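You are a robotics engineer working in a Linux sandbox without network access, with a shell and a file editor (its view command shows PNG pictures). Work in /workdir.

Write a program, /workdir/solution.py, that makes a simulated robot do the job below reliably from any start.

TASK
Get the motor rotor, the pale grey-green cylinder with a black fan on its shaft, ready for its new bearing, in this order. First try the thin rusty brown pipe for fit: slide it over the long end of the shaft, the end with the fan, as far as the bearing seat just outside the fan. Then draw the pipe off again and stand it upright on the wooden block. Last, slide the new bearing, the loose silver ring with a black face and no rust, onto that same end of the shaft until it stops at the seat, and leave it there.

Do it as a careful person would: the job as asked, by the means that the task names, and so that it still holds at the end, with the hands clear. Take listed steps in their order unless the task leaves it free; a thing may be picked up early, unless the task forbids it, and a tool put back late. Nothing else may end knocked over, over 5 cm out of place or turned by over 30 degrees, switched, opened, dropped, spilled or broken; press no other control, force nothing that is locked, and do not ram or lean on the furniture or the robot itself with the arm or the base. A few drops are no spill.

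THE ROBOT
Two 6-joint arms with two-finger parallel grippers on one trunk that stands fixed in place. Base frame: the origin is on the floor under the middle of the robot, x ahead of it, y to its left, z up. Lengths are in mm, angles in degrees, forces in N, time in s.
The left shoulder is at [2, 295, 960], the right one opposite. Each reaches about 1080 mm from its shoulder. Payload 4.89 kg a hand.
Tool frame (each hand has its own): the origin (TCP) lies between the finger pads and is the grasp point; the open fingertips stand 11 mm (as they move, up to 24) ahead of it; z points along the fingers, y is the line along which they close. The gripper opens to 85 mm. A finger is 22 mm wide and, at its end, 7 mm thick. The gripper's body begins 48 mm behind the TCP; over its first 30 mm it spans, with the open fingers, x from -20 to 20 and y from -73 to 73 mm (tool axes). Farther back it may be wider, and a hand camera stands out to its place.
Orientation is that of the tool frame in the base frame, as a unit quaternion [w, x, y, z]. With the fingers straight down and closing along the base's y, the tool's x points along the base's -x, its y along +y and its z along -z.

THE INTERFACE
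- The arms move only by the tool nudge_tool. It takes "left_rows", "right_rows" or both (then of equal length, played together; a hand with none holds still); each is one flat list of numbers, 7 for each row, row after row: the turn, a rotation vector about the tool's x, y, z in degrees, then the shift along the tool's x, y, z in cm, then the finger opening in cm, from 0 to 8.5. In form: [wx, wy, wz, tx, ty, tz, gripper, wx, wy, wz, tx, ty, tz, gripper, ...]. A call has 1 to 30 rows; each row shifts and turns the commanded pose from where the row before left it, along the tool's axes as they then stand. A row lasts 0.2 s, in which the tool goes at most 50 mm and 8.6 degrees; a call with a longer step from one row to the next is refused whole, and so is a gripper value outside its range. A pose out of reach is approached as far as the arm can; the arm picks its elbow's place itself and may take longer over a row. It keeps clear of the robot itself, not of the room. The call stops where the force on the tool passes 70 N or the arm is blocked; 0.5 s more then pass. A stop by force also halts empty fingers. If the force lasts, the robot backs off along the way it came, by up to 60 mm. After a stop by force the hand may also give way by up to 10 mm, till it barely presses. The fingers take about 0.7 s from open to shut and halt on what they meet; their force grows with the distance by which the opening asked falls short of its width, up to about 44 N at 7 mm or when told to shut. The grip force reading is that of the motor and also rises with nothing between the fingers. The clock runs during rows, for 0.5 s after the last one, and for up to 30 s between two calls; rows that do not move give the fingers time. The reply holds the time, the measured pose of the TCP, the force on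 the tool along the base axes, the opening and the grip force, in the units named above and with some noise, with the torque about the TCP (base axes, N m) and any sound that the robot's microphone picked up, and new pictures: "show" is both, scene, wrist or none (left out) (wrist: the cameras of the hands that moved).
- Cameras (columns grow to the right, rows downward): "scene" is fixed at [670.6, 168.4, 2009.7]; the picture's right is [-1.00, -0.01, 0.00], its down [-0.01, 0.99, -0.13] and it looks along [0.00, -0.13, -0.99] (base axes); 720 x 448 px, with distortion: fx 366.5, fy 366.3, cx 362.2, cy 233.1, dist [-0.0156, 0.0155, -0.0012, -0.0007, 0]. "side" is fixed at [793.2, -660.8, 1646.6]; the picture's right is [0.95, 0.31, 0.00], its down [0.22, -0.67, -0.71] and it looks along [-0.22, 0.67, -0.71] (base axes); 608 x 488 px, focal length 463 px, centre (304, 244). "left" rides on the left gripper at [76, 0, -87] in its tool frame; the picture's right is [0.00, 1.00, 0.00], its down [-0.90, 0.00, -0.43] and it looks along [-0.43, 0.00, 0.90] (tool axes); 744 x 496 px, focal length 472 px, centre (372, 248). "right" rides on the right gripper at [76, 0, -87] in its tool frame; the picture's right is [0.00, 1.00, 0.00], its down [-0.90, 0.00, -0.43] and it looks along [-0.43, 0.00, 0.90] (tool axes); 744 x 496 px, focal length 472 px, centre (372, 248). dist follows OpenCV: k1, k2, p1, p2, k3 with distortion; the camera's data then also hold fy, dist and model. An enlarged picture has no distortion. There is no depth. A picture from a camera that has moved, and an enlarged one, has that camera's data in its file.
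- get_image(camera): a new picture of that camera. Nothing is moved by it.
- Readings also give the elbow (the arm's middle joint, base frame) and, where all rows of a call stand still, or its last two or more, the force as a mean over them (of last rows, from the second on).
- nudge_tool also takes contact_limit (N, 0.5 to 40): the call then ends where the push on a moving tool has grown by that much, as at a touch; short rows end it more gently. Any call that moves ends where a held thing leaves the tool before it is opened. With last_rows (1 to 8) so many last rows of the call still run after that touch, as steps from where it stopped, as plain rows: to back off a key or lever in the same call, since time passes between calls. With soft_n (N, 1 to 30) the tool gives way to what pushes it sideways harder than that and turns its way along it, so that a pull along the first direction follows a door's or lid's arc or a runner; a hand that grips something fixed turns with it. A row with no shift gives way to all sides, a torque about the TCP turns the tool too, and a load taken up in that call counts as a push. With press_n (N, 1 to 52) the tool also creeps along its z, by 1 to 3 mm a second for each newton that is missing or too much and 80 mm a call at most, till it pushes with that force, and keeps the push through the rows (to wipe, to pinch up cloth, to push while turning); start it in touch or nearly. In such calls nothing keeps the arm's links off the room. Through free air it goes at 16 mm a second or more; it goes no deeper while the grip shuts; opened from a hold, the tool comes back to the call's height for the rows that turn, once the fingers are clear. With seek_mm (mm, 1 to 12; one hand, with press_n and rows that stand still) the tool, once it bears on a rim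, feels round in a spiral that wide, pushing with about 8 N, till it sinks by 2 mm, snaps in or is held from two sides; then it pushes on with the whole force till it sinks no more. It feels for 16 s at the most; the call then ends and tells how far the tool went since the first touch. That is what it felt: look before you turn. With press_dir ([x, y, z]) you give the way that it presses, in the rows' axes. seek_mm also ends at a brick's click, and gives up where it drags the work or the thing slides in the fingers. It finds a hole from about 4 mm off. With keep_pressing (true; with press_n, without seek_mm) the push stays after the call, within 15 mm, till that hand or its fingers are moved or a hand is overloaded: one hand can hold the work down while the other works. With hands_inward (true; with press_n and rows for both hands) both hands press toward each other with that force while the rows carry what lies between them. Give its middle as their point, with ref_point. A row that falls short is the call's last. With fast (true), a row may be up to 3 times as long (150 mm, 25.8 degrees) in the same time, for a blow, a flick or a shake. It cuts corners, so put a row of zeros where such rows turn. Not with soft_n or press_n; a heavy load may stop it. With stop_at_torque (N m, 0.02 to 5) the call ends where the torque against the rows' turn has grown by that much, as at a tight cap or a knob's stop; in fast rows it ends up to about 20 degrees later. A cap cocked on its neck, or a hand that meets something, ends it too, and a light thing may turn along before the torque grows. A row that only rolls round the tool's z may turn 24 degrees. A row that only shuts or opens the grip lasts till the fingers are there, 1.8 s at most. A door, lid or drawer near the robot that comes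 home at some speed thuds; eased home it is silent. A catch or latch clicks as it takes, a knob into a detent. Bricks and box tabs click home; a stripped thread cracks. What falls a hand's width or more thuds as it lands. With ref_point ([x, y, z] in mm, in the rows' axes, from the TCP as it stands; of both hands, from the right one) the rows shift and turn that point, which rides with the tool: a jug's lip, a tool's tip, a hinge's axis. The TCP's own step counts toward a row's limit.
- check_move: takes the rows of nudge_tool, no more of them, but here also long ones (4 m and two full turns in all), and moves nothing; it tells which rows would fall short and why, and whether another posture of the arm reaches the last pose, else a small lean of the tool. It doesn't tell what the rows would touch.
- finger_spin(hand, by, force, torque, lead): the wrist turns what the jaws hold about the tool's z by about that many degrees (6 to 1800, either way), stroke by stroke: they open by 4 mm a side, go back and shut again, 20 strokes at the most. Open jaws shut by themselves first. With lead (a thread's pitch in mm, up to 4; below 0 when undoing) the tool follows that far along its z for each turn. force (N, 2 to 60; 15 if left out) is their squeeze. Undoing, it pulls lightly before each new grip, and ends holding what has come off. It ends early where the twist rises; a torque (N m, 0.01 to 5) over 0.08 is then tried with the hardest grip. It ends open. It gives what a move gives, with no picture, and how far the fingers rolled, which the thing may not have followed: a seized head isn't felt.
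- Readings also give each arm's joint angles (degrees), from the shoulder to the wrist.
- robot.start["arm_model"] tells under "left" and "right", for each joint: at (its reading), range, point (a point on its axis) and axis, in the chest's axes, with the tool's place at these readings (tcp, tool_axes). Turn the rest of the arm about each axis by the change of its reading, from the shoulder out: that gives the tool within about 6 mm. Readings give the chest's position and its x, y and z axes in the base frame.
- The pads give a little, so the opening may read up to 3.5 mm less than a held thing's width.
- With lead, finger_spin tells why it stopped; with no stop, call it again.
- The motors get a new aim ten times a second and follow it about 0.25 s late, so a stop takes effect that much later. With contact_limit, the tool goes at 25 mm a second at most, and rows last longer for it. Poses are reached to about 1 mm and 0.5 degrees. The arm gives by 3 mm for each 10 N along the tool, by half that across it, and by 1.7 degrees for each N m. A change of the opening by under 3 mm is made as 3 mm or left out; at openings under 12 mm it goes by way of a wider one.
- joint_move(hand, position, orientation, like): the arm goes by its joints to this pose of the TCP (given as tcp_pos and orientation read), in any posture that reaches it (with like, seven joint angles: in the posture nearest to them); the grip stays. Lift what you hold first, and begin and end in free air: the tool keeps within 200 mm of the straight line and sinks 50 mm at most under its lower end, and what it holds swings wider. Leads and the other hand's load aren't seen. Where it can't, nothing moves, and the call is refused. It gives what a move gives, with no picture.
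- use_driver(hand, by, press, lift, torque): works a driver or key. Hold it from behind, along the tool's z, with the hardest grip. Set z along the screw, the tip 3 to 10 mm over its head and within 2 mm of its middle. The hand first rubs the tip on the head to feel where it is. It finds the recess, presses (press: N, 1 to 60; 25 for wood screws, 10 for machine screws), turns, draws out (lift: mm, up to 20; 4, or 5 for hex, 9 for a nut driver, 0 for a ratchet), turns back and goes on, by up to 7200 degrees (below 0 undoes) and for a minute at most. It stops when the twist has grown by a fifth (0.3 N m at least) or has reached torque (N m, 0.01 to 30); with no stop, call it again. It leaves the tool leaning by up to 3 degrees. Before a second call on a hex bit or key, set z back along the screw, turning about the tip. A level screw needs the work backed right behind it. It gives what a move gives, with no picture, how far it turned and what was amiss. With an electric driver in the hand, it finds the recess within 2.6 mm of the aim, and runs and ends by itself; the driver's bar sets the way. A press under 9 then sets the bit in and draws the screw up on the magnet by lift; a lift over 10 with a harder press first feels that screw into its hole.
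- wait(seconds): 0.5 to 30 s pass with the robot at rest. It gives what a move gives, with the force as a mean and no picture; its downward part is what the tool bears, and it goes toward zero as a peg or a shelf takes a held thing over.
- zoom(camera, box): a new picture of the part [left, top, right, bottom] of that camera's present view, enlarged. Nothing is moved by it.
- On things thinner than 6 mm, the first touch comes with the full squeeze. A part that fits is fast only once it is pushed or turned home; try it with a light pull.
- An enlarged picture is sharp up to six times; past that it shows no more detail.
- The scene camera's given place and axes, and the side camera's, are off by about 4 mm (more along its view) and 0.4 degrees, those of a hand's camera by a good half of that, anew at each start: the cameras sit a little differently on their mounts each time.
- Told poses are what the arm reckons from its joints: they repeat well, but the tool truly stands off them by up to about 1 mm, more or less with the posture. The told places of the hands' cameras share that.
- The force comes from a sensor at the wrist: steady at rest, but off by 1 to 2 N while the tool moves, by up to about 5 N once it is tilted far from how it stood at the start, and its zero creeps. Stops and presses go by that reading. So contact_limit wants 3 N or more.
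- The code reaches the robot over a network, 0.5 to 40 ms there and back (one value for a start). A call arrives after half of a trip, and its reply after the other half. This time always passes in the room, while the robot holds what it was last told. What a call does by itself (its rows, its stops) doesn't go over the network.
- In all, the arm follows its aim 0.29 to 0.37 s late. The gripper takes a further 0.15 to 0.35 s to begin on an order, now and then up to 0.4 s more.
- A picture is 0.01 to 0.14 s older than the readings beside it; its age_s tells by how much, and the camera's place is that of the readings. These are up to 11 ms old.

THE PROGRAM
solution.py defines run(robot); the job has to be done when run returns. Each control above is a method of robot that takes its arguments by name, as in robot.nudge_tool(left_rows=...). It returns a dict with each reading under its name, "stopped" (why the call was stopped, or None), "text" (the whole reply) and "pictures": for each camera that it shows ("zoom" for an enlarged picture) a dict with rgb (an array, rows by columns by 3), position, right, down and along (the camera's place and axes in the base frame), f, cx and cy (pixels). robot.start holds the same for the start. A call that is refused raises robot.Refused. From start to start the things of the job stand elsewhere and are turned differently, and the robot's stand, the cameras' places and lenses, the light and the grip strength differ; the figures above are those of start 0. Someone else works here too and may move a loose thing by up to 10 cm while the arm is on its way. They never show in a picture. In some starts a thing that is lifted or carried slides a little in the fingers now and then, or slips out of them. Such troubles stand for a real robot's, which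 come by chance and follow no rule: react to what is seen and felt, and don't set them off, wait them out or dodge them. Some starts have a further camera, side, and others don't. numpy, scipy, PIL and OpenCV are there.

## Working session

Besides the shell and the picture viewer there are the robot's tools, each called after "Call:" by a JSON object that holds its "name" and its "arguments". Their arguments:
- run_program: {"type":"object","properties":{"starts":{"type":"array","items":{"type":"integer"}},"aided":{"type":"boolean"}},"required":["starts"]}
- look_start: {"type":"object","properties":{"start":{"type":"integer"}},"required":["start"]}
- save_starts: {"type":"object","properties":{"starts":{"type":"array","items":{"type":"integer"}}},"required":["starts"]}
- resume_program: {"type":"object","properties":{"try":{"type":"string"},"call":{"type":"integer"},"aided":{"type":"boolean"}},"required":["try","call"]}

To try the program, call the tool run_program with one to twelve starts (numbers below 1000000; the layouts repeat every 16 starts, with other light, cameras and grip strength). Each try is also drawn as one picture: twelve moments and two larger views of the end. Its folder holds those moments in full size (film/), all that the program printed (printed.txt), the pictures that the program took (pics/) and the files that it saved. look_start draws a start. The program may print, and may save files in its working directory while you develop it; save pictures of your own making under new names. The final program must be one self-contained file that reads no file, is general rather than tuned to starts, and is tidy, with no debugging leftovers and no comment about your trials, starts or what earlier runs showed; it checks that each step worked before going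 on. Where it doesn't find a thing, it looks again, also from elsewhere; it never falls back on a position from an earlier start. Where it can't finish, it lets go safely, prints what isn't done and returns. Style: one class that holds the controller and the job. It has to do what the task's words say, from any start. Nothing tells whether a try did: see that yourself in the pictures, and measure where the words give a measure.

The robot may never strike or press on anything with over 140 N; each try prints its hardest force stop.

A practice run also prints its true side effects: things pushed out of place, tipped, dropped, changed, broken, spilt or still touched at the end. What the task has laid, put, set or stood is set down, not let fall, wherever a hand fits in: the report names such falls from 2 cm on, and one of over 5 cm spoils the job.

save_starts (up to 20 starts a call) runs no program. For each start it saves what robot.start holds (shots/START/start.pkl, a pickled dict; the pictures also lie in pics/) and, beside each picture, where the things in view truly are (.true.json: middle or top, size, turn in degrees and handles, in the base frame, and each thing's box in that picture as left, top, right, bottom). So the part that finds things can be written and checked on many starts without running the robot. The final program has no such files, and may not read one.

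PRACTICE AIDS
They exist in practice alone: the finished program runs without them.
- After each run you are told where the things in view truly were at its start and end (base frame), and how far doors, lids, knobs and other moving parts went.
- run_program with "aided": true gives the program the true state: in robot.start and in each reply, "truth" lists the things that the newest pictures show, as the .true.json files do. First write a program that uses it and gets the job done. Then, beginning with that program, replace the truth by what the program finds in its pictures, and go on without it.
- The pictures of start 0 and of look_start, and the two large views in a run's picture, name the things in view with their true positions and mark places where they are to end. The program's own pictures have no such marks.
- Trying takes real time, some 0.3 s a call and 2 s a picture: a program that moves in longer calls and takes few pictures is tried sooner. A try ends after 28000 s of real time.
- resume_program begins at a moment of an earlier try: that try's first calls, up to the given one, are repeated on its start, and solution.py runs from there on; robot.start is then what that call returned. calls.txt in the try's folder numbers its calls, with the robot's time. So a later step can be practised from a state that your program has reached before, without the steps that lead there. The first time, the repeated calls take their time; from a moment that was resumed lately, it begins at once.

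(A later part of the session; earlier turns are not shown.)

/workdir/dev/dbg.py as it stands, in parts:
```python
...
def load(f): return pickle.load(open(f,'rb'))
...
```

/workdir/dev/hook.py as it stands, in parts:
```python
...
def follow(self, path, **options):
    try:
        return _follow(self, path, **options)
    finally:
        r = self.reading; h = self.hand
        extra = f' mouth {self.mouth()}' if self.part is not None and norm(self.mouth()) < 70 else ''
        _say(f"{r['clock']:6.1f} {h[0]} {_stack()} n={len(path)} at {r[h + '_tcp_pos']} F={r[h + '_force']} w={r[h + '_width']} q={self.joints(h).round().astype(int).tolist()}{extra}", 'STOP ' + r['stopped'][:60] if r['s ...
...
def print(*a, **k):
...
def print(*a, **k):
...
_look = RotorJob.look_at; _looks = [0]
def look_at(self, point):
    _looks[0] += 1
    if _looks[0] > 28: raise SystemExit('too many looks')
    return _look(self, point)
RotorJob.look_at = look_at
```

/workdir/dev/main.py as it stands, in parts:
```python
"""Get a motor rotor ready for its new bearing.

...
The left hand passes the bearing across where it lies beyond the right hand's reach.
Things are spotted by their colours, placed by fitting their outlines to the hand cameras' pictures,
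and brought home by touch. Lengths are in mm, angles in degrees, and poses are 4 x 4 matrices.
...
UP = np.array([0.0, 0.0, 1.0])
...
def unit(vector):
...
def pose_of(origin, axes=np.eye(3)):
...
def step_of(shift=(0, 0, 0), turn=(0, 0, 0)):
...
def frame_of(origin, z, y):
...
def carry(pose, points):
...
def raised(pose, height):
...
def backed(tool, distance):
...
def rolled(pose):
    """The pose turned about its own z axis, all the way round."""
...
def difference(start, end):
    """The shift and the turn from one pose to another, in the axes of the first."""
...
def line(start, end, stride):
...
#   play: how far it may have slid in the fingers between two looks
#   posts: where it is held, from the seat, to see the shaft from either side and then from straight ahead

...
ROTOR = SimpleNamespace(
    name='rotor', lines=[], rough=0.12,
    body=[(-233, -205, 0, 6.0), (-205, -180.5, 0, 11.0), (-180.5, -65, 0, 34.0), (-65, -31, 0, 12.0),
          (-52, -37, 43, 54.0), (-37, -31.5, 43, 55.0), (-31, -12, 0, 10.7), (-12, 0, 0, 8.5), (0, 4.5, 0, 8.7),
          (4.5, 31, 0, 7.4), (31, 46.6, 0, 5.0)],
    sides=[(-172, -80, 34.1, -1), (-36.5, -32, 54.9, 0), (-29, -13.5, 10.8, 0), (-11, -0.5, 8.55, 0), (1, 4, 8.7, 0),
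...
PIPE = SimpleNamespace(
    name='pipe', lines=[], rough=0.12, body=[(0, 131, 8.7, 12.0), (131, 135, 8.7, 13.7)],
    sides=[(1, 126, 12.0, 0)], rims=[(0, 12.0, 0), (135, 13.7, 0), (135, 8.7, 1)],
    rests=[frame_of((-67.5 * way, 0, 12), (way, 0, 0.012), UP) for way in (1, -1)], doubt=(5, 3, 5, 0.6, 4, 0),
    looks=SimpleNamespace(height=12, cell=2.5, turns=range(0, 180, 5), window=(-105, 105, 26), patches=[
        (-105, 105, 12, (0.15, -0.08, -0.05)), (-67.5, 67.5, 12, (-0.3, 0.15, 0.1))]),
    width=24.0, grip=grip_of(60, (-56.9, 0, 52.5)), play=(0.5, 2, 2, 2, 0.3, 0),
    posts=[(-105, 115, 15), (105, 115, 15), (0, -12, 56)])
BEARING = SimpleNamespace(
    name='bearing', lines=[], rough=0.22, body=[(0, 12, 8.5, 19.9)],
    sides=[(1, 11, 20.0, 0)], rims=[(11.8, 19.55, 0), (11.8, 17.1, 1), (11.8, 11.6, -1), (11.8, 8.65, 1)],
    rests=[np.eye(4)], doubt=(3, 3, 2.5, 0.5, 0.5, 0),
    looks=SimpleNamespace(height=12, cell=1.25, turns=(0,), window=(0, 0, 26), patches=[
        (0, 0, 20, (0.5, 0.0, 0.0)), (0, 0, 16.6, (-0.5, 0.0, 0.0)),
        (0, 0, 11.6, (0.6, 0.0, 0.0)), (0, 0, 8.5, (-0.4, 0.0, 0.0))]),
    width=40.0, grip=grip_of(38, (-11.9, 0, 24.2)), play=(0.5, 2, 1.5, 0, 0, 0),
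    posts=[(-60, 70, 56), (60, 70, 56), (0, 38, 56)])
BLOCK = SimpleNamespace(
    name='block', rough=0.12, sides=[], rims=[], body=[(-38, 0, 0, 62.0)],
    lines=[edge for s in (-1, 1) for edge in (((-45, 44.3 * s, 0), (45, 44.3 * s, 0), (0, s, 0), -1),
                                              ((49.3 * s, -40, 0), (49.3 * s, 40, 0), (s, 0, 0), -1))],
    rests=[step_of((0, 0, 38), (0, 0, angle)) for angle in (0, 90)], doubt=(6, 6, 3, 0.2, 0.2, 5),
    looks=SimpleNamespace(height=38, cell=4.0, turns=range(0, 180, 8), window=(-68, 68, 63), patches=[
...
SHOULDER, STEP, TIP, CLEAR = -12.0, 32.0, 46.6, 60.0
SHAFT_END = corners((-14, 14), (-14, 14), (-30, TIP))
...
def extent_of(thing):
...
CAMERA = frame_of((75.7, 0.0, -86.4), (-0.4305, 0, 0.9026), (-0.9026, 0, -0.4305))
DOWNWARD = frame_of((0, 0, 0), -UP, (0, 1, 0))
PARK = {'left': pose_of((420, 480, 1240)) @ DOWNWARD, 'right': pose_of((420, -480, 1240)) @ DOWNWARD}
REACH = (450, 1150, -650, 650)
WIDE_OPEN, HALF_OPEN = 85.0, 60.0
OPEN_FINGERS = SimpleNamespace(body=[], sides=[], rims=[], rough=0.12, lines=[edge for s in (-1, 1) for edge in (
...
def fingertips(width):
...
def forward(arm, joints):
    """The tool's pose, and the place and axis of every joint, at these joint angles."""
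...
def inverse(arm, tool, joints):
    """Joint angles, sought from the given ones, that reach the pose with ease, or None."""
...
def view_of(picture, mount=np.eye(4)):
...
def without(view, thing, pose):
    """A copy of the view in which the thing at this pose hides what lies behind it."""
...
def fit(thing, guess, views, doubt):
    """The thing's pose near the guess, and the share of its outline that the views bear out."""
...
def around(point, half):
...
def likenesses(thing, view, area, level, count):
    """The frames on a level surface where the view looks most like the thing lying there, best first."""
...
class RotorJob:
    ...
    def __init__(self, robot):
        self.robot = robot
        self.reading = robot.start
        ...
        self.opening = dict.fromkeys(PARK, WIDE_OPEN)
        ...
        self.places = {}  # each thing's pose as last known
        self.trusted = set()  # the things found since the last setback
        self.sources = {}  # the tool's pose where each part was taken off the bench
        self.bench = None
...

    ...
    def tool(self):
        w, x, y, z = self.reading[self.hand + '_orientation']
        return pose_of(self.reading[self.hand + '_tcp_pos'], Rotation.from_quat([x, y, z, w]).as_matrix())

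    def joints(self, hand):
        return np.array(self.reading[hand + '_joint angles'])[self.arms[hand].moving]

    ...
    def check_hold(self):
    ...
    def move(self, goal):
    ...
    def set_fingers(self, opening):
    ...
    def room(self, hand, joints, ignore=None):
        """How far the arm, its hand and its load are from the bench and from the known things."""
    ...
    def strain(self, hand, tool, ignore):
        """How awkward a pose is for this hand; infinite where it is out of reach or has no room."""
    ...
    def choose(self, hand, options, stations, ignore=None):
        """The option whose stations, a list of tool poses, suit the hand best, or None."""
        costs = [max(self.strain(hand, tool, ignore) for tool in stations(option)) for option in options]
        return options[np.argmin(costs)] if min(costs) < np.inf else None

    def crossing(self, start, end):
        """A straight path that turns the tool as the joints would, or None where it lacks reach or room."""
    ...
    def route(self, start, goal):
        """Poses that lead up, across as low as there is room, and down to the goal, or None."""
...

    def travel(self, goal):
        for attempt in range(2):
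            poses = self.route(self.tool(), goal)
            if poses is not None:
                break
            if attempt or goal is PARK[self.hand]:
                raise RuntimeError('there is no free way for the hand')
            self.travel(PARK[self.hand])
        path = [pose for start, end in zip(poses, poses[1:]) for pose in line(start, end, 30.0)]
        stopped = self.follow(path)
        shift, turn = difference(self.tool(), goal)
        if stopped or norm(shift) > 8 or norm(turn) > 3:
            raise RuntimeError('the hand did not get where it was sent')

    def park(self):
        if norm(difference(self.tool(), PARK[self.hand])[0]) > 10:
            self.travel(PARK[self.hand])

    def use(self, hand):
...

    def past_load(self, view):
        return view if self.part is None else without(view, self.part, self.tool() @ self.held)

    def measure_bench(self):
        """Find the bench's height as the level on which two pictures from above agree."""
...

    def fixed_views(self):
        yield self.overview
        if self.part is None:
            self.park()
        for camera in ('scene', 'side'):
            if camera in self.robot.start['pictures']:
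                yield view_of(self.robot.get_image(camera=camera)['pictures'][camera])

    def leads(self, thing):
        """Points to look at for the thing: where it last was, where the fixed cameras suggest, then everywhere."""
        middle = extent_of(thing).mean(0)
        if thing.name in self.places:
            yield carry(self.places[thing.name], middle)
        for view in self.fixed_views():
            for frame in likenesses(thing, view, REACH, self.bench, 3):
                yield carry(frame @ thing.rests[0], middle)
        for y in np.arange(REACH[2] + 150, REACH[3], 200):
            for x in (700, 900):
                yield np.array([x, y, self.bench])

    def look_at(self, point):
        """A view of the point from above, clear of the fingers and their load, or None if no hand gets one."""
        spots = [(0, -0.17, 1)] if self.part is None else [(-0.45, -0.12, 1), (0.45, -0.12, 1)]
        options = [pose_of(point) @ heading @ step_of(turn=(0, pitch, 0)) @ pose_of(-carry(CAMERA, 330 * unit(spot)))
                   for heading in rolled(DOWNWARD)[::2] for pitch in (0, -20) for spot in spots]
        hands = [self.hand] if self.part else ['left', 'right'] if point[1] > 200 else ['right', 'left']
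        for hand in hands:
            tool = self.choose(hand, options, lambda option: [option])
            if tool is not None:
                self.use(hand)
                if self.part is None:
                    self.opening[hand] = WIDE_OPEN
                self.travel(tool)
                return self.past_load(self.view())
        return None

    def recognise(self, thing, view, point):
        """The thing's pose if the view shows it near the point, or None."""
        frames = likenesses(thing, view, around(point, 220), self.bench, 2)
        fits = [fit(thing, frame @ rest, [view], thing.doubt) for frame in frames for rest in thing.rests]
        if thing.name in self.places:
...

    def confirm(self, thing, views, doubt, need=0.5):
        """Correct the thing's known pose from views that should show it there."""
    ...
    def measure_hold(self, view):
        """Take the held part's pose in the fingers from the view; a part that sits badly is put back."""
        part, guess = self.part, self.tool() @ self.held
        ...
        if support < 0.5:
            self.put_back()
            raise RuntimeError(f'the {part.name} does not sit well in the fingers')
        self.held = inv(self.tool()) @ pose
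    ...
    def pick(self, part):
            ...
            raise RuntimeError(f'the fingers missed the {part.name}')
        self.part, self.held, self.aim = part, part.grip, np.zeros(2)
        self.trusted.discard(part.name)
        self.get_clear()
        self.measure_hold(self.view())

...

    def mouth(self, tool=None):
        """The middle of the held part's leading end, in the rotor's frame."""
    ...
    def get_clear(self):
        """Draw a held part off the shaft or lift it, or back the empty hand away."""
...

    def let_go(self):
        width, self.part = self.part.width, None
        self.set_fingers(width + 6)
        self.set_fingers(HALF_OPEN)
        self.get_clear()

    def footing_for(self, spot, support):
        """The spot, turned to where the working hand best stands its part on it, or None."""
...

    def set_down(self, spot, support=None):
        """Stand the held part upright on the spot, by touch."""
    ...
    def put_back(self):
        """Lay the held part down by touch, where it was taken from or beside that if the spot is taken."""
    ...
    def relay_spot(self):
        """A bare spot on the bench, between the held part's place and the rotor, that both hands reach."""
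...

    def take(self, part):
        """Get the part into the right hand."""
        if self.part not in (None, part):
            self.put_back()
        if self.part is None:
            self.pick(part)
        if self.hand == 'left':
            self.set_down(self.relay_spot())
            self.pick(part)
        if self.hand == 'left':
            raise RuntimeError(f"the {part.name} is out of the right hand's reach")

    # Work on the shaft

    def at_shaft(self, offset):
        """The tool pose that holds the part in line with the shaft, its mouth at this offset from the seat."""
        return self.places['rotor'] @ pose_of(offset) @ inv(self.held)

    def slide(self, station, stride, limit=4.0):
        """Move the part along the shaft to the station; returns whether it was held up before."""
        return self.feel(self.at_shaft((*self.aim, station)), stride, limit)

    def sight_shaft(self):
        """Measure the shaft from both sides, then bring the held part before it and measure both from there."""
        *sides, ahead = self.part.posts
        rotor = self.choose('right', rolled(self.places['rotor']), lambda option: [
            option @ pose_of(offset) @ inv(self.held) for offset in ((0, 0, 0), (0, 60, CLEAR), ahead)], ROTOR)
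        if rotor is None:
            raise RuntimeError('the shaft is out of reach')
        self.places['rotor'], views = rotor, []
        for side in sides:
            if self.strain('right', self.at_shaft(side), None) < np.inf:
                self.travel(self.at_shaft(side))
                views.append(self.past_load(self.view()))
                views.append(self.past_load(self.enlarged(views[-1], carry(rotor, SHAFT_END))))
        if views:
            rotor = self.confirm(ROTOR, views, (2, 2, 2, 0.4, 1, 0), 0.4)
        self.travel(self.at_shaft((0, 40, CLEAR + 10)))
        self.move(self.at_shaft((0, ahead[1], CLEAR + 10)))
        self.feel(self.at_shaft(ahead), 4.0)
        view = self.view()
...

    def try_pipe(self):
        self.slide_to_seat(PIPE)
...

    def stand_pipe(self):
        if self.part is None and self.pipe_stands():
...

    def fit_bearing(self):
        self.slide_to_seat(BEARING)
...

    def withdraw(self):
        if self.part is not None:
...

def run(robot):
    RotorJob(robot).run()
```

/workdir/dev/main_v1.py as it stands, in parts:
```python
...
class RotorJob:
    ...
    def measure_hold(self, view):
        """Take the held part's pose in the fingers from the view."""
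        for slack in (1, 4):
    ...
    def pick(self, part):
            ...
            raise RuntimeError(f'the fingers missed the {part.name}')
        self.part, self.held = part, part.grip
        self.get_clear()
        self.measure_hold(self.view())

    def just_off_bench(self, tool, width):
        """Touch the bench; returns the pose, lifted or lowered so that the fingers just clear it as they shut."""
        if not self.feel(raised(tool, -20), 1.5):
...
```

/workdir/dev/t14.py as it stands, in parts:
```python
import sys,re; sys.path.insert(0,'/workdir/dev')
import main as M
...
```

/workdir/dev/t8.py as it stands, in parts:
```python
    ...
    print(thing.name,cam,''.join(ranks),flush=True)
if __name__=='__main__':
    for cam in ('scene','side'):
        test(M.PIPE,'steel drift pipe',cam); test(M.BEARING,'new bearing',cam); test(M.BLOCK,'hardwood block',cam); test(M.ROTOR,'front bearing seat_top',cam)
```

```bash
cd /workdir/dev; cp main.py main_v2.py; python3 - <<'EOF'
s=open('main.py').read()
def rep(a,b,n=1):
    global s
    assert s.count(a)==n,(a,s.count(a)); s=s.replace(a,b)
def between(a,b,new):
    global s
    i=s.index(a); j=s.index(b,i); s=s[:i]+new+s[j:]
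rep("#   posts: where it is held, from the seat, to see the shaft from either side and then from straight ahead","#   perch: how high over the shaft's axis it is held so that the camera sees both")
rep("""play=(0.5, 2, 2, 2, 0.3, 0),
    posts=[(-105, 115, 15), (105, 115, 15), (0, -12, 56)])""","play=(0.5, 2, 2, 2, 0.3, 0), perch=-12.0)")
rep("""play=(0.5, 2, 1.5, 0, 0, 0),
    posts=[(-60, 70, 56), (60, 70, 56), (0, 38, 56)])""","play=(0.5, 2, 1.5, 0, 0, 0), perch=38.0)")
rep("WIDE_OPEN, HALF_OPEN = 85.0, 60.0","WIDE_OPEN, HALF_OPEN, ASTRIDE = 85.0, 60.0, 28.0")
rep("        self.trusted = set()  # the things found since the last setback\n","")
between("    def travel(self, goal):","    def park(self):",'''    def travel(self, goal):
        """Go to the goal by a free way; only the empty hand may go round by its parking place."""
        poses = self.route(self.tool(), goal)
        if poses is None and self.part is None and goal is not PARK[self.hand]:
            self.park()
            poses = self.route(self.tool(), goal)
        if poses is None:
            raise RuntimeError('there is no free way for the hand')
        stopped = self.follow([pose for start, end in zip(poses, poses[1:]) for pose in line(start, end, 30.0)])
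        shift, turn = difference(self.tool(), goal)
        if stopped or norm(shift) > 8 or norm(turn) > 3:
            raise RuntimeError('the hand did not get where it was sent')

    def back_away(self):
        if self.tool()[2, 3] < self.bench + 180:
            self.feel(backed(self.tool(), 70), 5.0, 12.0)

''')
between("    def past_load(self, view):","    def measure_bench","")
between("    def fixed_views(self):","    def confirm(",'''    def fixed_views(self):
        yield self.overview
        self.park()
        for camera in ('scene', 'side'):
            if camera in self.robot.start['pictures']:
                yield view_of(self.robot.get_image(camera=camera)['pictures'][camera])

    def leads(self, thing):
        """Points to look at for the thing, each with the side to look from.

        First comes where it last was, then what the fixed cameras suggest, then the whole bench.
        """
        middle = extent_of(thing).mean(0)
        if thing.name in self.places:
            for side in (UP, self.places[thing.name][:3, 2]):
                yield carry(self.places[thing.name], middle), side
        for view in self.fixed_views():
            for frame in likenesses(thing, view, REACH, self.bench, 3):
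                yield carry(frame @ thing.rests[0], middle), UP
        for y in np.arange(REACH[2] + 150, REACH[3], 200):
            for x in (700, 900):
                yield np.array([x, y, self.bench]), UP

    def look_at(self, point, side):
        """A view of the point from above and from that side, or None if no hand gets one."""
        aim = pose_of(-carry(CAMERA, 330 * unit((0, -0.17, 1))))
        options = [pose_of(point) @ heading @ step_of(turn=(0, pitch, 0)) @ aim
                   for heading in rolled(DOWNWARD)[::2] for pitch in (0, -20)]
        options = [tool for tool in options if unit((tool @ CAMERA)[:3, 3] - point) @ side > 0.5]
        for hand in ('left', 'right') if point[1] > 200 else ('right', 'left'):
            tool = self.choose(hand, options, lambda option: [option])
            if tool is not None:
                self.use(hand)
                self.opening[hand] = WIDE_OPEN
                self.travel(tool)
                return self.view()
        return None

    def recognise(self, thing, view, point):
        """The thing's pose if the view shows it near the point, or None."""
        frames = likenesses(thing, view, around(point, 220), self.bench, 2)
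        fits = [fit(thing, frame @ rest, [view], thing.doubt) for frame in frames for rest in thing.rests]
        if thing.name in self.places:
            fits.append(fit(thing, self.places[thing.name], [view], np.maximum(thing.doubt, (3, 3, 3, 2, 2, 0))))
        pose, support = max(fits, key=lambda result: result[1], default=(None, 0))
        if support < 0.4:
            return None
        close = self.enlarged(view, carry(pose, extent_of(thing)))
        rivals = [guess for guess, share in fits if share > support - 0.2]
        pose, support = max((fit(thing, guess, [close], np.multiply(thing.doubt, 0.4)) for guess in rivals),
                            key=lambda result: result[1])
        return pose if support > 0.55 else None

    def find(self, thing):
        """Look for the thing with an empty hand; returns its pose."""
        visited = []
        for point, side in self.leads(thing):
            if any(norm(point - earlier) < 50 and side @ whence > 0.8 for earlier, whence in visited):
                continue
            visited.append((point, side))
            view = self.look_at(point, side)
            pose = None if view is None else self.recognise(thing, view, point)
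            if pose is not None:
                self.places[thing.name] = pose
                return pose
        raise RuntimeError(f'the {thing.name} was not found')

''')
rep("        return options[np.argmin(costs)] if min(costs) < np.inf else None","        return options[np.argmin(costs)] if min(costs, default=np.inf) < np.inf else None")
rep('''from the view; a part that sits badly is put back."""''','''from the view."""''')
rep('''            self.put_back()
            raise RuntimeError(f'the {part.name} does not sit well''','''            raise RuntimeError(f'the {part.name} does not sit well''')
rep('''        self.part, self.held, self.aim = part, part.grip, np.zeros(2)
        self.trusted.discard(part.name)
        self.get_clear()
''','''        self.part, self.held = part, part.grip
        if self.on_shaft():
            self.draw_off()
        else:
            self.move(raised(self.tool(), 45))
''')
between("    def mouth(self","    def footing_for",'''    def let_go(self):
        width, self.part = self.part.width, None
        self.set_fingers(width + 6)
        self.set_fingers(HALF_OPEN)
        self.back_away()

''')
rep('''        self.get_clear()
        source = self.sources''','''        if self.on_shaft():
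            self.draw_off()
        source = self.sources''')
between("    def take(self, part):","def run(robot):",'''    def take(self, part):
        """Get the part into the right hand."""
        self.pick(part)
        if self.hand == 'left':
            self.set_down(self.relay_spot())
            self.pick(part)
        if self.hand == 'left':
            raise RuntimeError(f"the {part.name} is out of the right hand's reach")

    def empty_hand(self):
        if self.part is None:
            self.back_away()
        else:
            self.put_back()

    # Work on the shaft

    def mouth(self, tool=None):
        """The middle of the held part's leading end, in the rotor's frame."""
        return (inv(self.places['rotor']) @ (self.tool() if tool is None else tool) @ self.held)[:3, 3]

    def on_shaft(self):
        return norm(self.mouth()[:2]) < 15 and 3 * SHOULDER < self.mouth()[2] < CLEAR

    def at_shaft(self, offset):
        """The tool pose that holds the part in line with the shaft, its mouth at this offset from the seat."""
        return self.places['rotor'] @ pose_of(offset) @ inv(self.held)

    def slide(self, station, stride, limit=4.0):
        """Move the part along the shaft to the station; returns whether it was held up before."""
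        return self.feel(self.at_shaft((*self.aim, station)), stride, limit)

    def slide_home(self, station):
        """Slide on, slowly from near the station where a stop is due, till the stop holds."""
        self.slide(station + 6, 2.5)
        for _ in range(6):
            before = self.mouth()[2]
            if not self.slide(station + SHOULDER - 8, 1.2):
                raise RuntimeError('no stop was met on the shaft')
            if self.mouth()[2] > before - 0.7:
                return

    def draw_off(self):
        for _ in range(4):
            way = self.places['rotor'][:3, 2] * (CLEAR + 5 - self.mouth()[2])
            if not self.feel(pose_of(way) @ self.tool(), 4.0, 7.0):
                return
        part = self.part
        self.let_go()
        raise RuntimeError(f'the {part.name} does not come off the shaft')

    def carry_alongside(self, goal):
        """Carry the part low and level along the rotor's near side, where that brings it closer to the goal."""
        rotor, place = self.places['rotor'], self.tool() @ self.held
        inward = unit(np.cross(rotor[:3, 2], UP))
        inward *= -np.sign(inward @ rotor[:3, 3])
        for station in (-110, -150, -190, -230):
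            spot = np.r_[(carry(rotor, (0, 0, station)) + 120 * inward)[:2], place[2, 3]]
            via = frame_of(spot, UP, -rotor[:3, 2]) @ inv(self.held)
            closer = norm((goal - via)[:3, 3]) < norm((goal - self.tool())[:3, 3]) - 50
            if closer and place[2, 2] > 0.9 and self.crossing(self.tool(), via) and self.route(via, goal):
                self.travel(via)
                return

    def bring_to_shaft(self):
        """Hold the part before the shaft's tip and measure both from there."""
        perch = self.part.perch
        rotor = self.choose('right', rolled(self.places['rotor']), lambda option: [
            option @ pose_of(offset) @ inv(self.held)
            for offset in ((0, 0, 0), (0, 60, CLEAR), (0, perch, CLEAR))], ROTOR)
        if rotor is None:
            raise RuntimeError('the shaft is out of reach')
        self.places['rotor'] = rotor
        goal, sight = self.at_shaft((0, perch, CLEAR + 12)), (0, perch, CLEAR - 4)
        self.carry_alongside(goal)
        self.travel(goal)
        self.feel(self.at_shaft(sight), 4.0)
        view = self.view()
        self.measure_hold(view)
        close = self.enlarged(view, carry(rotor, np.vstack([SHAFT_END, sight])))
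        views = [without(each, self.part, self.tool() @ self.held) for each in (view, close)]
        self.confirm(ROTOR, views, (2, 2, 1, 0.1, 0.3, 0), 0.4)

    def pass_step(self):
        """Try offsets round the measured axis, likeliest first, till the part's mouth goes over the shaft's step."""
        possible = 0.6 * self.random.standard_t(4, (1200, 2))
        self.aim = np.zeros(2)
        self.move(self.at_shaft((0, 0, CLEAR)))
        if self.slide(STEP + 5, 2.5):
            raise RuntimeError(f'the {self.part.name} met the tip of the shaft')
        for _ in range(12):
            self.slide(STEP - 10, 1.2)
            touched, mouth = self.tool(), self.mouth()
            if mouth[2] < STEP - 6:
                return
            self.slide(mouth[2] + 4, 3.0, 7.0)
            self.measure_hold(self.view())
            possible = possible[norm(possible - self.mouth(touched)[:2], axis=1) > 0.55]
            self.aim += possible[(cdist(possible, possible) < 0.55).sum(1).argmax()] - mouth[:2]
            self.slide(mouth[2] + 4, 3.0)
        raise RuntimeError(f'the {self.part.name} does not go over the step of the shaft')

    def slide_on(self, part):
        """Take the part and slide it along the shaft till it stops."""
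        self.find(ROTOR)
        self.take(part)
        self.bring_to_shaft()
        self.pass_step()
        self.slide_home(0)

    def push_home(self):
        """Push the released bearing against its seat with the fingertips, and feel that it is there."""
        self.held, self.aim, face = BEARING.grip, np.zeros(2), extent_of(BEARING)[:, 2].max()
        self.opening[self.hand] = ASTRIDE
        self.move(self.at_shaft((0, 0, CLEAR)))
        self.slide_home(face)
        if abs(self.mouth()[2] - face) > 4:
            raise RuntimeError('the bearing is not at its seat')
        self.places['bearing'] = self.places['rotor']
        self.back_away()

    # The job

    def survey(self):
        self.measure_bench()
        self.park()
        self.overview = view_of(self.robot.get_image(camera='scene')['pictures']['scene'])

    def try_pipe(self):
        self.find(BLOCK)
        self.slide_on(PIPE)
        self.measure_hold(self.view())
        if self.mouth()[2] > 3.5:
            raise RuntimeError('the pipe stuck before the seat')

    def pipe_stands(self):
        pipe = inv(self.find(BLOCK)) @ self.find(PIPE)
        return pipe[2, 2] > 0.99 and np.abs(pipe[:2, 3]).max() < 33 and abs(pipe[2, 3]) < 10

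    def stand_pipe(self):
        if self.part is PIPE:
            self.draw_off()
        elif self.pipe_stands():
            return
        else:
            self.take(PIPE)
        top = self.places['block'][:3, 3]
        aside = carry(inv(self.places['rotor']), top) * [1, 1, 0]
        self.set_down(top + 8 * unit(self.places['rotor'][:3, :3] @ aside * [1, 1, 0]), BLOCK)
        if self.confirm(PIPE, [self.view()], (2, 2, 2, 1.5, 1.5, 0))[2, 2] < 0.99:
            raise RuntimeError('the pipe does not stand upright')

    def fit_bearing(self):
        self.slide_on(BEARING)
        self.let_go()
        self.push_home()
        self.confirm(BEARING, [self.view()], (1.5, 1.5, 2, 2, 2, 0), 0.35)

    def attempt(self, step, tries=8):
        """Carry out a step, beginning it anew with an empty hand when it fails; returns whether it worked."""
        for count in range(tries):
            try:
                if count:
                    self.empty_hand()
                step()
                return True
            except (RuntimeError, self.robot.Refused) as trouble:
                print(f'Setback: {trouble}.')
        return False

    def withdraw(self):
        self.empty_hand()
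        self.opening[self.hand] = WIDE_OPEN
        self.park()

    def run(self):
        steps = [(self.survey, 'surveying the bench'),
                 (self.try_pipe, 'trying the pipe on the shaft'),
                 (self.stand_pipe, 'standing the pipe on the block'),
                 (self.fit_bearing, 'sliding the bearing to its seat'),
                 (self.stand_pipe, 'seeing that the pipe still stands')]
        while steps and self.attempt(steps[0][0]):
            print(f'Done: {steps.pop(0)[1]}.')
        if not self.attempt(self.withdraw, 3):
            steps.append((self.withdraw, 'taking the hands away'))
        for _, work in steps:
            print(f'Not done: {work}.')


''')
open('main.py','w').write(s)
h=open('hook.py').read()
h=h.replace("def look_at(self, point):","def look_at(self, *a):").replace("return _look(self, point)","return _look(self, *a)").replace("if self.part is not None and norm(self.mouth()) < 70","if self.held is not None and 'rotor' in self.places and norm(self.mouth()) < 80")
open('hook.py','w').write(h)
EOF
grep -n "get_clear\|past_load\|trusted\|posts" main.py; wc -l main.py
cat > kin.py <<'EOF'
# kinematic harness: runs the job's motion planning with perfect seeing and touch
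import sys; sys.path.insert(0,'/workdir/dev')
import main as M, pickle, json, numpy as np
from main import *
from types import SimpleNamespace as NS
np.set_printoptions(precision=1, suppress=True, linewidth=170)
M.mount_of=lambda p: np.eye(4)
class Kin(RotorJob):
    def __init__(s,start,world):
        super().__init__(NS(start=start,Refused=KeyError)); s.reading=dict(start); s.world=world; s.bench=860.0; s.notes=[]; s.t=0; s.carried=[]
        s.overview=view_of(start['pictures']['scene'])
    def put(s,tool):
        arm=s.arms[s.hand]; q=inverse(arm,tool,s.joints(s.hand))
        if q is None:
            q=inverse(arm,tool,arm.at)
            s.notes.append(f'IK {"jump" if q is not None else "fail"} {sys._getframe(2).f_code.co_name}<{sys._getframe(3).f_code.co_name} {tool[:3,3]}')
            if q is None: q=s.joints(s.hand)
        full=np.array(s.reading[s.hand+'_joint angles']); full[arm.moving]=q
        x,y,z,w=Rotation.from_matrix(tool[:3,:3]).as_quat()
        s.reading.update({s.hand+'_joint angles':full,s.hand+'_tcp_pos':tool[:3,3],s.hand+'_orientation':[w,x,y,z]})
    def follow(s,path,**o):
        for p in path:
            s.put(p); s.t+=0.2
            if s.part is not None: s.carried.append((s.part.name,s.hand,(p@s.held)[:3,3],(p@s.held)[2,2]))
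        s.t+=0.6
        s.reading[s.hand+'_width']=s.opening[s.hand] or s.target.width
        s.check_hold()
        if s.part is not None: s.world[s.part.name]=s.places[s.part.name]
        return False
    def view(s,box=None): return s.overview
    def enlarged(s,v,p): return v
    def measure_hold(s,v): pass
    def measure_bench(s): s.use('right'); s.travel(pose_of((540,-140,1240))@DOWNWARD)
    def survey(s): s.measure_bench(); s.park()
    def confirm(s,t,*a): return s.places[t.name]
    def find(s,t):
        s.target=t
        if s.look_at(carry(s.world[t.name],extent_of(t).mean(0)),UP) is None: raise RuntimeError('no look at '+t.name)
        s.places[t.name]=s.world[t.name]; return s.world[t.name]
    def just_off_bench(s,tool,width): return raised(tool,861.5-carry(tool,fingertips(width))[:,2].min())
    def pass_step(s): s.aim=np.zeros(2); s.move(s.at_shaft((0,0,CLEAR)))
    def slide_home(s,z): s.slide(z,5)
    def feel(s,goal,stride,limit=4.0):
        down=sys._getframe(1).f_code.co_name in('set_down','put_back')
        s.follow(line(s.tool(),raised(goal,10) if down else goal,10)); return down
def world_of(n):
    t=json.load(open(f'/workdir/shots/{n}/pics/000_scene.true.json')); t=t if isinstance(t,list) else t.get('things',t)
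    d={x['name']:np.array(x.get('centre') or x.get('top'),float) for x in t}
    seat=d['front bearing seat']
    return dict(rotor=frame_of(seat,(0,-.9866,.1633),UP),pipe=frame_of(seat+[-144,118+67.5,-50],(0,-1,.012),UP),block=pose_of(seat+[-100,-115,-24]),bearing=pose_of(d['new bearing']-[0,0,6]))
def start_of(n): return pickle.load(open(f'/workdir/shots/{n}/start.pkl','rb'))
def play(job,steps):
    for st in steps:
        try: getattr(job,st)()
        except RuntimeError as e: return f'{st}: {e}'
    return 'ok'
def describe(job):
    out=[]
    for key in (('pipe','right'),('bearing','left'),('bearing','right')):
        c=[x for x in job.carried if x[:2]==key]
        if c:
            P=np.array([x[2] for x in c]); out.append(f'{key[0][0]}{key[1][0]} n={len(c)} high={(P[:,2]>935).sum()} top={P[:,2].max()-860:.0f} from={P[0,:2].round()}')
    return ' | '.join(out)
if __name__=='__main__':
    for n in map(int,sys.argv[1:]):
        job=Kin(start_of(n),world_of(n))
        print(n,play(job,['survey','try_pipe','stand_pipe','fit_bearing','stand_pipe','withdraw']),f't={job.t:.0f}',describe(job),job.notes[:3],flush=True)
EOF
grep -n "pipe recognise" ../runs/012_start[38]/log.txt | head -3 | cut -c1-170; time (OMP_NUM_THREADS=1 python3 kin.py 0 1 2 3 4 5 6 7 > /tmp/a.txt 2>&1 & OMP_NUM_THREADS=1 python3 kin.py 8 9 10 11 12 13 14 15 > /tmp/b.txt 2>&1; wait); cat /tmp/a.txt /tmp/b.txt
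```

```text
1043 main.py
../runs/012_start3/log.txt:32:  fit018 pipe recognise<find<pick s=0.30 at [ 669.  -248.1  870.4] z [1.0, 0.005, 0.012] moved [ 5.28 -1.14 -0.72  0.01  0.31]
../runs/012_start3/log.txt:33:  fit019 pipe recognise<find<pick s=0.29 at [ 803.7 -248.3  870.3] z [-1.0, 0.009, 0.012] moved [-5.05 -1.18  0.99  0.01 -0.52]
../runs/012_start3/log.txt:34:  fit020 pipe recognise<find<pick s=0.63 at [ 703.7 -133.   870.9] z [-0.102, 0.995, 0.011] moved [-5.38 -0.61 -2.84  0.08  0.86]
0 fit_bearing: there is no free way for the hand t=120 pr n=78 high=53 top=130 from=[696.   0.] | bl n=18 high=0 top=45 from=[799. 443.] | br n=3 high=0 top=45 from=[810. 291.] []
1 ok t=161 pr n=85 high=60 top=130 from=[646.   0.] | bl n=24 high=0 top=45 from=[896. 423.] | br n=69 high=36 top=162 from=[839. 129.] []
2 ok t=160 pr n=84 high=60 top=130 from=[646.   0.] | bl n=18 high=0 top=45 from=[754. 488.] | br n=87 high=27 top=137 from=[764. 324.] []
3 fit_bearing: there is no free way for the hand t=126 pr n=77 high=53 top=130 from=[696.   0.] | bl n=18 high=0 top=45 from=[926. 313.] | br n=3 high=0 top=45 from=[892. 136.] []
4 ok t=131 pr n=75 high=41 top=130 from=[696. -49.] | br n=65 high=30 top=137 from=[671. 242.] []
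5 ok t=157 pr n=77 high=45 top=130 from=[746.  50.] | bl n=24 high=0 top=45 from=[785. 459.] | br n=63 high=52 top=162 from=[841. 172.] []
6 ok t=136 pr n=75 high=41 top=130 from=[696. -49.] | br n=84 high=30 top=137 from=[735. 225.] []
7 ok t=131 pr n=85 high=60 top=130 from=[646.   0.] | br n=64 high=27 top=137 from=[664. 268.] []
8 ok t=160 pr n=75 high=41 top=130 from=[746. -49.] | bl n=30 high=0 top=45 from=[784. 487.] | br n=67 high=55 top=162 from=[848.  88.] []
9 ok t=133 pr n=77 high=53 top=130 from=[696.   0.] | br n=68 high=56 top=162 from=[698. 314.] []
10 fit_bearing: there is no free way for the hand t=97 pr n=86 high=61 top=130 from=[696.  50.] | br n=3 high=0 top=45 from=[702. 365.] []
11 ok t=155 pr n=77 high=53 top=130 from=[696.   0.] | bl n=16 high=0 top=45 from=[866. 291.] | br n=48 high=37 top=162 from=[857. 151.] []
12 ok t=163 pr n=75 high=41 top=130 from=[696. -49.] | bl n=18 high=0 top=45 from=[830. 326.] | br n=86 high=30 top=137 from=[833. 158.] []
13 ok t=155 pr n=77 high=53 top=130 from=[696.   0.] | bl n=23 high=0 top=45 from=[784. 430.] | br n=62 high=51 top=162 from=[810. 169.] []
14 ok t=157 pr n=77 high=53 top=130 from=[696.   0.] | bl n=24 high=0 top=45 from=[942. 399.] | br n=48 high=37 top=162 from=[888. 118.] []
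15 fit_bearing: there is no free way for the hand t=124 pr n=78 high=53 top=130 from=[696.   0.] | bl n=18 high=0 top=45 from=[896. 281.] | br n=3 high=0 top=45 from=[874. 117.] []
real	1m0.164s
user	1m53.083s
sys	0m0.160s
```

```bash
cd /workdir/dev; cat > t15.py <<'EOF'
from kin import *
def why(job,start,end):
    arm=job.arms[job.hand]
    first,last=inverse(arm,start,job.joints(job.hand)),inverse(arm,end,arm.at)
    if first is None or last is None: return f'ends {first} {last}'
    out=f'{first.round()} {last.round()}'; q=first
    for t in np.linspace(0,1,11):
        p=pose_of((start+t*(end-start))[:3,3],forward(arm,first+t*(last-first))[0][:3,:3]); j=inverse(arm,p,q)
        if j is None: out+=' X'; continue
        q=j; r=job.room(job.hand,q); out+=f' {r[0]:.0f}/{r[1]:.0f}/{np.degrees(np.arccos((p@job.held)[2,2])):.0f}'
    return out
class K(Kin):
    def carry_alongside(s,goal):
        if s.part is BEARING:
            rotor, place = s.places['rotor'], s.tool() @ s.held
            for station in (-110,-190):
                spot = np.r_[(carry(rotor, (0, 0, station)) + [-120,0,0])[:2], place[2, 3]]
                via = frame_of(spot, UP, -rotor[:3, 2]) @ inv(s.held)
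                print('  ',station,why(s,s.tool(),via),'hop',s.route(via,goal) is not None)
            raise RuntimeError('x')
for n in map(int,sys.argv[1:]):
    job=K(start_of(n),world_of(n)); print(n); play(job,['survey','try_pipe','stand_pipe','fit_bearing'])
EOF
OMP_NUM_THREADS=1 python3 t15.py 0 3 9 10 4 8
```

```text
0
   -110 [ 32.  71.  23. 129.  73. 157.] [ 28.  52.  47.  80. 123. -56.] 46/111/0 41/135/15 39/133/28 41/117/39 42/87/46 46/65/49 43/54/47 41/43/41 39/41/30 40/49/16 47/48/0 hop False
   -190 [ 32.  71.  23. 129.  73. 157.] [ 32.  64.  24.  65. 121. -51.] 46/111/0 41/136/15 39/142/27 41/139/38 43/116/45 47/95/47 43/80/46 X X 41/57/16 46/56/0 hop False
3
   -110 [  31.   68.   29.  131.  108. -155.] [ 28.  52.  47.  80. 123. -56.] 46/72/0 45/52/4 45/29/7 45/13/10 45/5/11 46/13/11 45/7/11 45/9/9 45/23/7 46/36/4 47/48/0 hop False
   -190 [  31.   68.   29.  131.  108. -155.] [ 32.  64.  24.  65. 121. -51.] 46/72/0 45/57/5 45/42/8 45/32/11 45/26/12 46/26/13 45/33/12 45/41/10 45/37/8 45/45/4 46/56/0 hop False
9
   -110 [ 35.  59.  47. 137.  67. 147.] [ 28.  52.  47.  80. 123. -56.] 46/159/0 41/179/14 39/176/26 41/167/36 43/141/43 47/115/45 43/98/44 41/76/38 39/64/28 41/58/15 46/48/0 hop False
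   -190 [ 35.  59.  47. 137.  67. 147.] [ 32.  64.  24.  65. 121. -51.] 46/159/0 42/178/14 40/185/25 41/178/35 44/164/41 47/140/44 44/120/42 41/104/36 39/85/27 41/68/15 46/56/0 hop False
10
   -110 [ 38.  67.  31. 130.  68. 149.] [ 31.  59.  34.  71. 122. -53.] 46/150/0 41/171/14 40/175/26 41/166/36 44/139/43 47/114/45 44/97/43 41/75/38 39/63/28 41/58/15 46/48/0 hop False
   -190 ends [ 37.8  67.4  30.6 129.9  68.1 149.1] None hop False
4
   -110 [  46.   53.   58.  140.  116. -141.] [ 24.  47.  57.  86. 124. -60.] 46/266/0 46/234/3 46/206/5 46/182/6 46/158/7 46/131/7 46/109/7 46/80/6 46/67/5 46/57/3 46/48/0 hop True
   -190 [  46.   53.   58.  140.  116. -141.] [ 29.  56.  41.  75. 122. -54.] 46/266/0 46/240/3 45/217/5 45/197/7 46/178/8 46/156/8 46/130/8 45/110/7 45/89/5 46/69/3 46/56/0 hop False
8
   -110 [ 18.  53.  58. 142.  66. 145.] [ 23.  54.  44.  81. 125. -62.] 46/67/0 41/62/14 39/48/27 41/41/37 43/40/44 47/29/46 43/27/45 41/34/38 39/43/29 41/48/15 47/48/0 hop False
   -190 [ 18.  53.  58. 142.  66. 145.] [ 28.  66.  20.  66. 123. -56.] 46/67/0 41/67/14 40/59/26 41/53/36 44/51/42 47/52/45 44/55/43 41/52/37 39/51/28 41/53/15 46/56/0 hop False
```

```bash
cd /workdir/dev; cat > t16.py <<'EOF'
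from kin import *
from t15 import why
class K(Kin):
    def carry_alongside(s,goal):
        if s.part is BEARING:
            print(s.arms['right'].limits.tolist(), inverse(s.arms['right'],goal,s.arms['right'].at).round())
            rotor, place = s.places['rotor'], s.tool() @ s.held
            spot = np.r_[(carry(rotor, (0, 0, -110)) + [-120,0,0])[:2], place[2, 3]]
            for a in range(0,360,30):
                via = pose_of(spot)@step_of(turn=(0,0,a)) @ inv(s.held)
                q=inverse(s.arms['right'],via,s.arms['right'].at)
                r=s.route(via,goal); lo=s.crossing(s.tool(),via)
                print('  ',a,via[:3,2],None if q is None else q.round(),'strain %.1f'%s.strain('right',via,None),'low',lo and len(lo),'hop',r and (len(r),round(r[2][2,3]-860)))
                if a==0:
                    for lv in (150,175,200): print('      ',lv,why(s,*(raised(p,860+lv-p[2,3]) for p in (via,goal))))
            raise RuntimeError('x')
for n in (0,3,8):
    job=K(start_of(n),world_of(n)); print(n); play(job,['survey','try_pipe','stand_pipe','fit_bearing'])
EOF
OMP_NUM_THREADS=1 python3 t16.py
```

```text
0
[[-162.0, 162.0], [-87.0, 104.0], [20.0, 156.0], [-58.0, 265.0], [20.0, 160.0], [-167.0, 167.0]] [ -11.   52.   42.   73.   50. -100.]
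   0 [ 0.  -0.6 -0.8] [ 28.  52.  47.  80. 123. -56.] strain -1.7 low 47 hop None
       150 [ 28.  51.  38.  69. 123. -56.] [ -11.   52.   38.   69.   50. -100.] 125/80/0 122/62/8 120/47/17 119/34/25 X X X 117/39/58 117/42/65 118/44/73 120/50/81
       175 [ 28.  51.  34.  65. 123. -56.] [ -11.   52.   35.   65.   50. -100.] 150/93/0 147/78/8 145/64/17 X X X X X 142/66/65 143/63/73 145/66/81
       200 [ 28.  52.  29.  61. 123. -56.] [ -11.   53.   30.   61.   50. -100.] 175/108/0 X X X X X X X X 168/74/73 170/76/81
   30 [ 0.3 -0.5 -0.8] [ 29.  42.  72. 114. 128. -91.] strain -2.1 low 51 hop (29, 146)
   60 [ 0.5 -0.3 -0.8] [  27.   35.   89.  148.  121. -129.] strain -2.0 low 59 hop (38, 146)
   90 [ 0.6 -0.  -0.8] [  22.   31.  100.  167.  103. -163.] strain -0.6 low 66 hop (43, 146)
   120 [ 0.5  0.3 -0.8] None strain inf low None hop None
   150 [ 0.3  0.5 -0.8] [  7.  30. 100. 155.  61. 134.] strain -2.6 low 27 hop (57, 171)
   180 [ 0.   0.6 -0.8] [  5.  34.  87. 124.  52.  96.] strain -2.4 low 28 hop (44, 171)
   210 [-0.3  0.5 -0.8] [ 6. 42. 66. 90. 56. 60.] strain inf low None hop (32, 171)
   240 [-0.5  0.3 -0.8] [ 9. 55. 39. 63. 67. 33.] strain inf low None hop (29, 146)
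   270 [-0.6  0.  -0.8] None strain inf low None hop None
   300 [-0.5 -0.3 -0.8] None strain inf low None hop None
   330 [-0.3 -0.5 -0.8] None strain inf low None hop None
3
[[-162.0, 162.0], [-87.0, 104.0], [20.0, 156.0], [-58.0, 265.0], [20.0, 160.0], [-167.0, 167.0]] [ -11.   52.   42.   73.   50. -100.]
   0 [ 0.  -0.6 -0.8] [ 28.  52.  47.  80. 123. -56.] strain -2.1 low None hop None
       150 [ 28.  51.  38.  69. 123. -56.] [ -11.   52.   39.   69.   50. -100.] 125/80/0 122/62/8 120/47/17 119/34/25 X X X 117/39/58 117/42/65 118/44/73 120/50/81
       175 [ 28.  51.  34.  65. 123. -56.] [ -11.   52.   35.   65.   50. -100.] 150/93/0 147/78/8 145/64/17 X X X X X 142/66/65 143/63/73 145/66/81
       200 [ 28.  52.  29.  61. 123. -56.] [ -11.   53.   30.   61.   50. -100.] 175/108/0 172/95/8 X X X X X X X 168/74/73 170/76/81
   30 [ 0.3 -0.5 -0.8] [ 29.  42.  72. 114. 128. -91.] strain -2.7 low None hop (29, 146)
   60 [ 0.5 -0.3 -0.8] [  27.   35.   89.  148.  121. -129.] strain -2.8 low None hop (38, 146)
   90 [ 0.6 -0.  -0.8] [  22.   31.  100.  167.  103. -163.] strain -1.4 low None hop (43, 146)
   120 [ 0.5  0.3 -0.8] None strain inf low None hop None
   150 [ 0.3  0.5 -0.8] [  7.  30. 100. 155.  61. 134.] strain -1.9 low None hop (57, 171)
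   180 [ 0.   0.6 -0.8] [  5.  34.  87. 124.  52.  96.] strain -1.9 low None hop (44, 171)
   210 [-0.3  0.5 -0.8] [ 6. 42. 66. 90. 56. 60.] strain inf low None hop (32, 171)
   240 [-0.5  0.3 -0.8] [ 9. 55. 39. 63. 67. 33.] strain inf low None hop (29, 146)
   270 [-0.6  0.  -0.8] None strain inf low None hop None
   300 [-0.5 -0.3 -0.8] None strain inf low None hop None
   330 [-0.3 -0.5 -0.8] None strain inf low None hop None
8
[[-162.0, 162.0], [-87.0, 104.0], [20.0, 156.0], [-58.0, 265.0], [20.0, 160.0], [-167.0, 167.0]] [ -14.   52.   44.   83.   49. -109.]
   0 [ 0.  -0.6 -0.8] [ 23.  54.  44.  81. 125. -62.] strain -1.8 low 45 hop None
       150 [ 23.  53.  34.  70. 125. -62.] [ -14.   52.   41.   80.   49. -109.] 125/80/0 122/63/9 121/48/17 X X X X 119/39/58 121/43/66 123/38/73 126/41/81
       175 [ 23.  54.  29.  66. 125. -62.] [ -14.   52.   37.   76.   49. -109.] 150/93/0 147/79/9 X X X X X X 146/54/66 148/49/73 151/50/81
       200 [ 23.  55.  23.  62. 125. -62.] [ -14.   52.   33.   72.   49. -109.] 175/108/0 X X X X X X X X 173/59/73 176/59/81
   30 [ 0.3 -0.5 -0.8] [ 24.  43.  70. 118. 128. -98.] strain -2.3 low 46 hop (27, 146)
   60 [ 0.5 -0.3 -0.8] [  21.   37.   87.  150.  119. -135.] strain -2.2 low 50 hop (35, 146)
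   90 [ 0.6 -0.  -0.8] None strain inf low None hop None
   120 [ 0.5  0.3 -0.8] [  8.  32.  99. 167.  77. 162.] strain -1.6 low 17 hop (64, 171)
   150 [ 0.3  0.5 -0.8] [  2.  33.  94. 149.  59. 129.] strain -2.9 low 14 hop (53, 171)
   180 [ 0.   0.6 -0.8] [  0.  38.  79. 117.  52.  91.] strain -2.6 low 20 hop (41, 171)
   210 [-0.3  0.5 -0.8] [ 2. 48. 55. 83. 57. 56.] strain inf low None hop (29, 171)
   240 [-0.5  0.3 -0.8] None strain inf low None hop None
   270 [-0.6  0.  -0.8] None strain inf low None hop None
   300 [-0.5 -0.3 -0.8] None strain inf low None hop None
   330 [-0.3 -0.5 -0.8] None strain inf low None hop None
```

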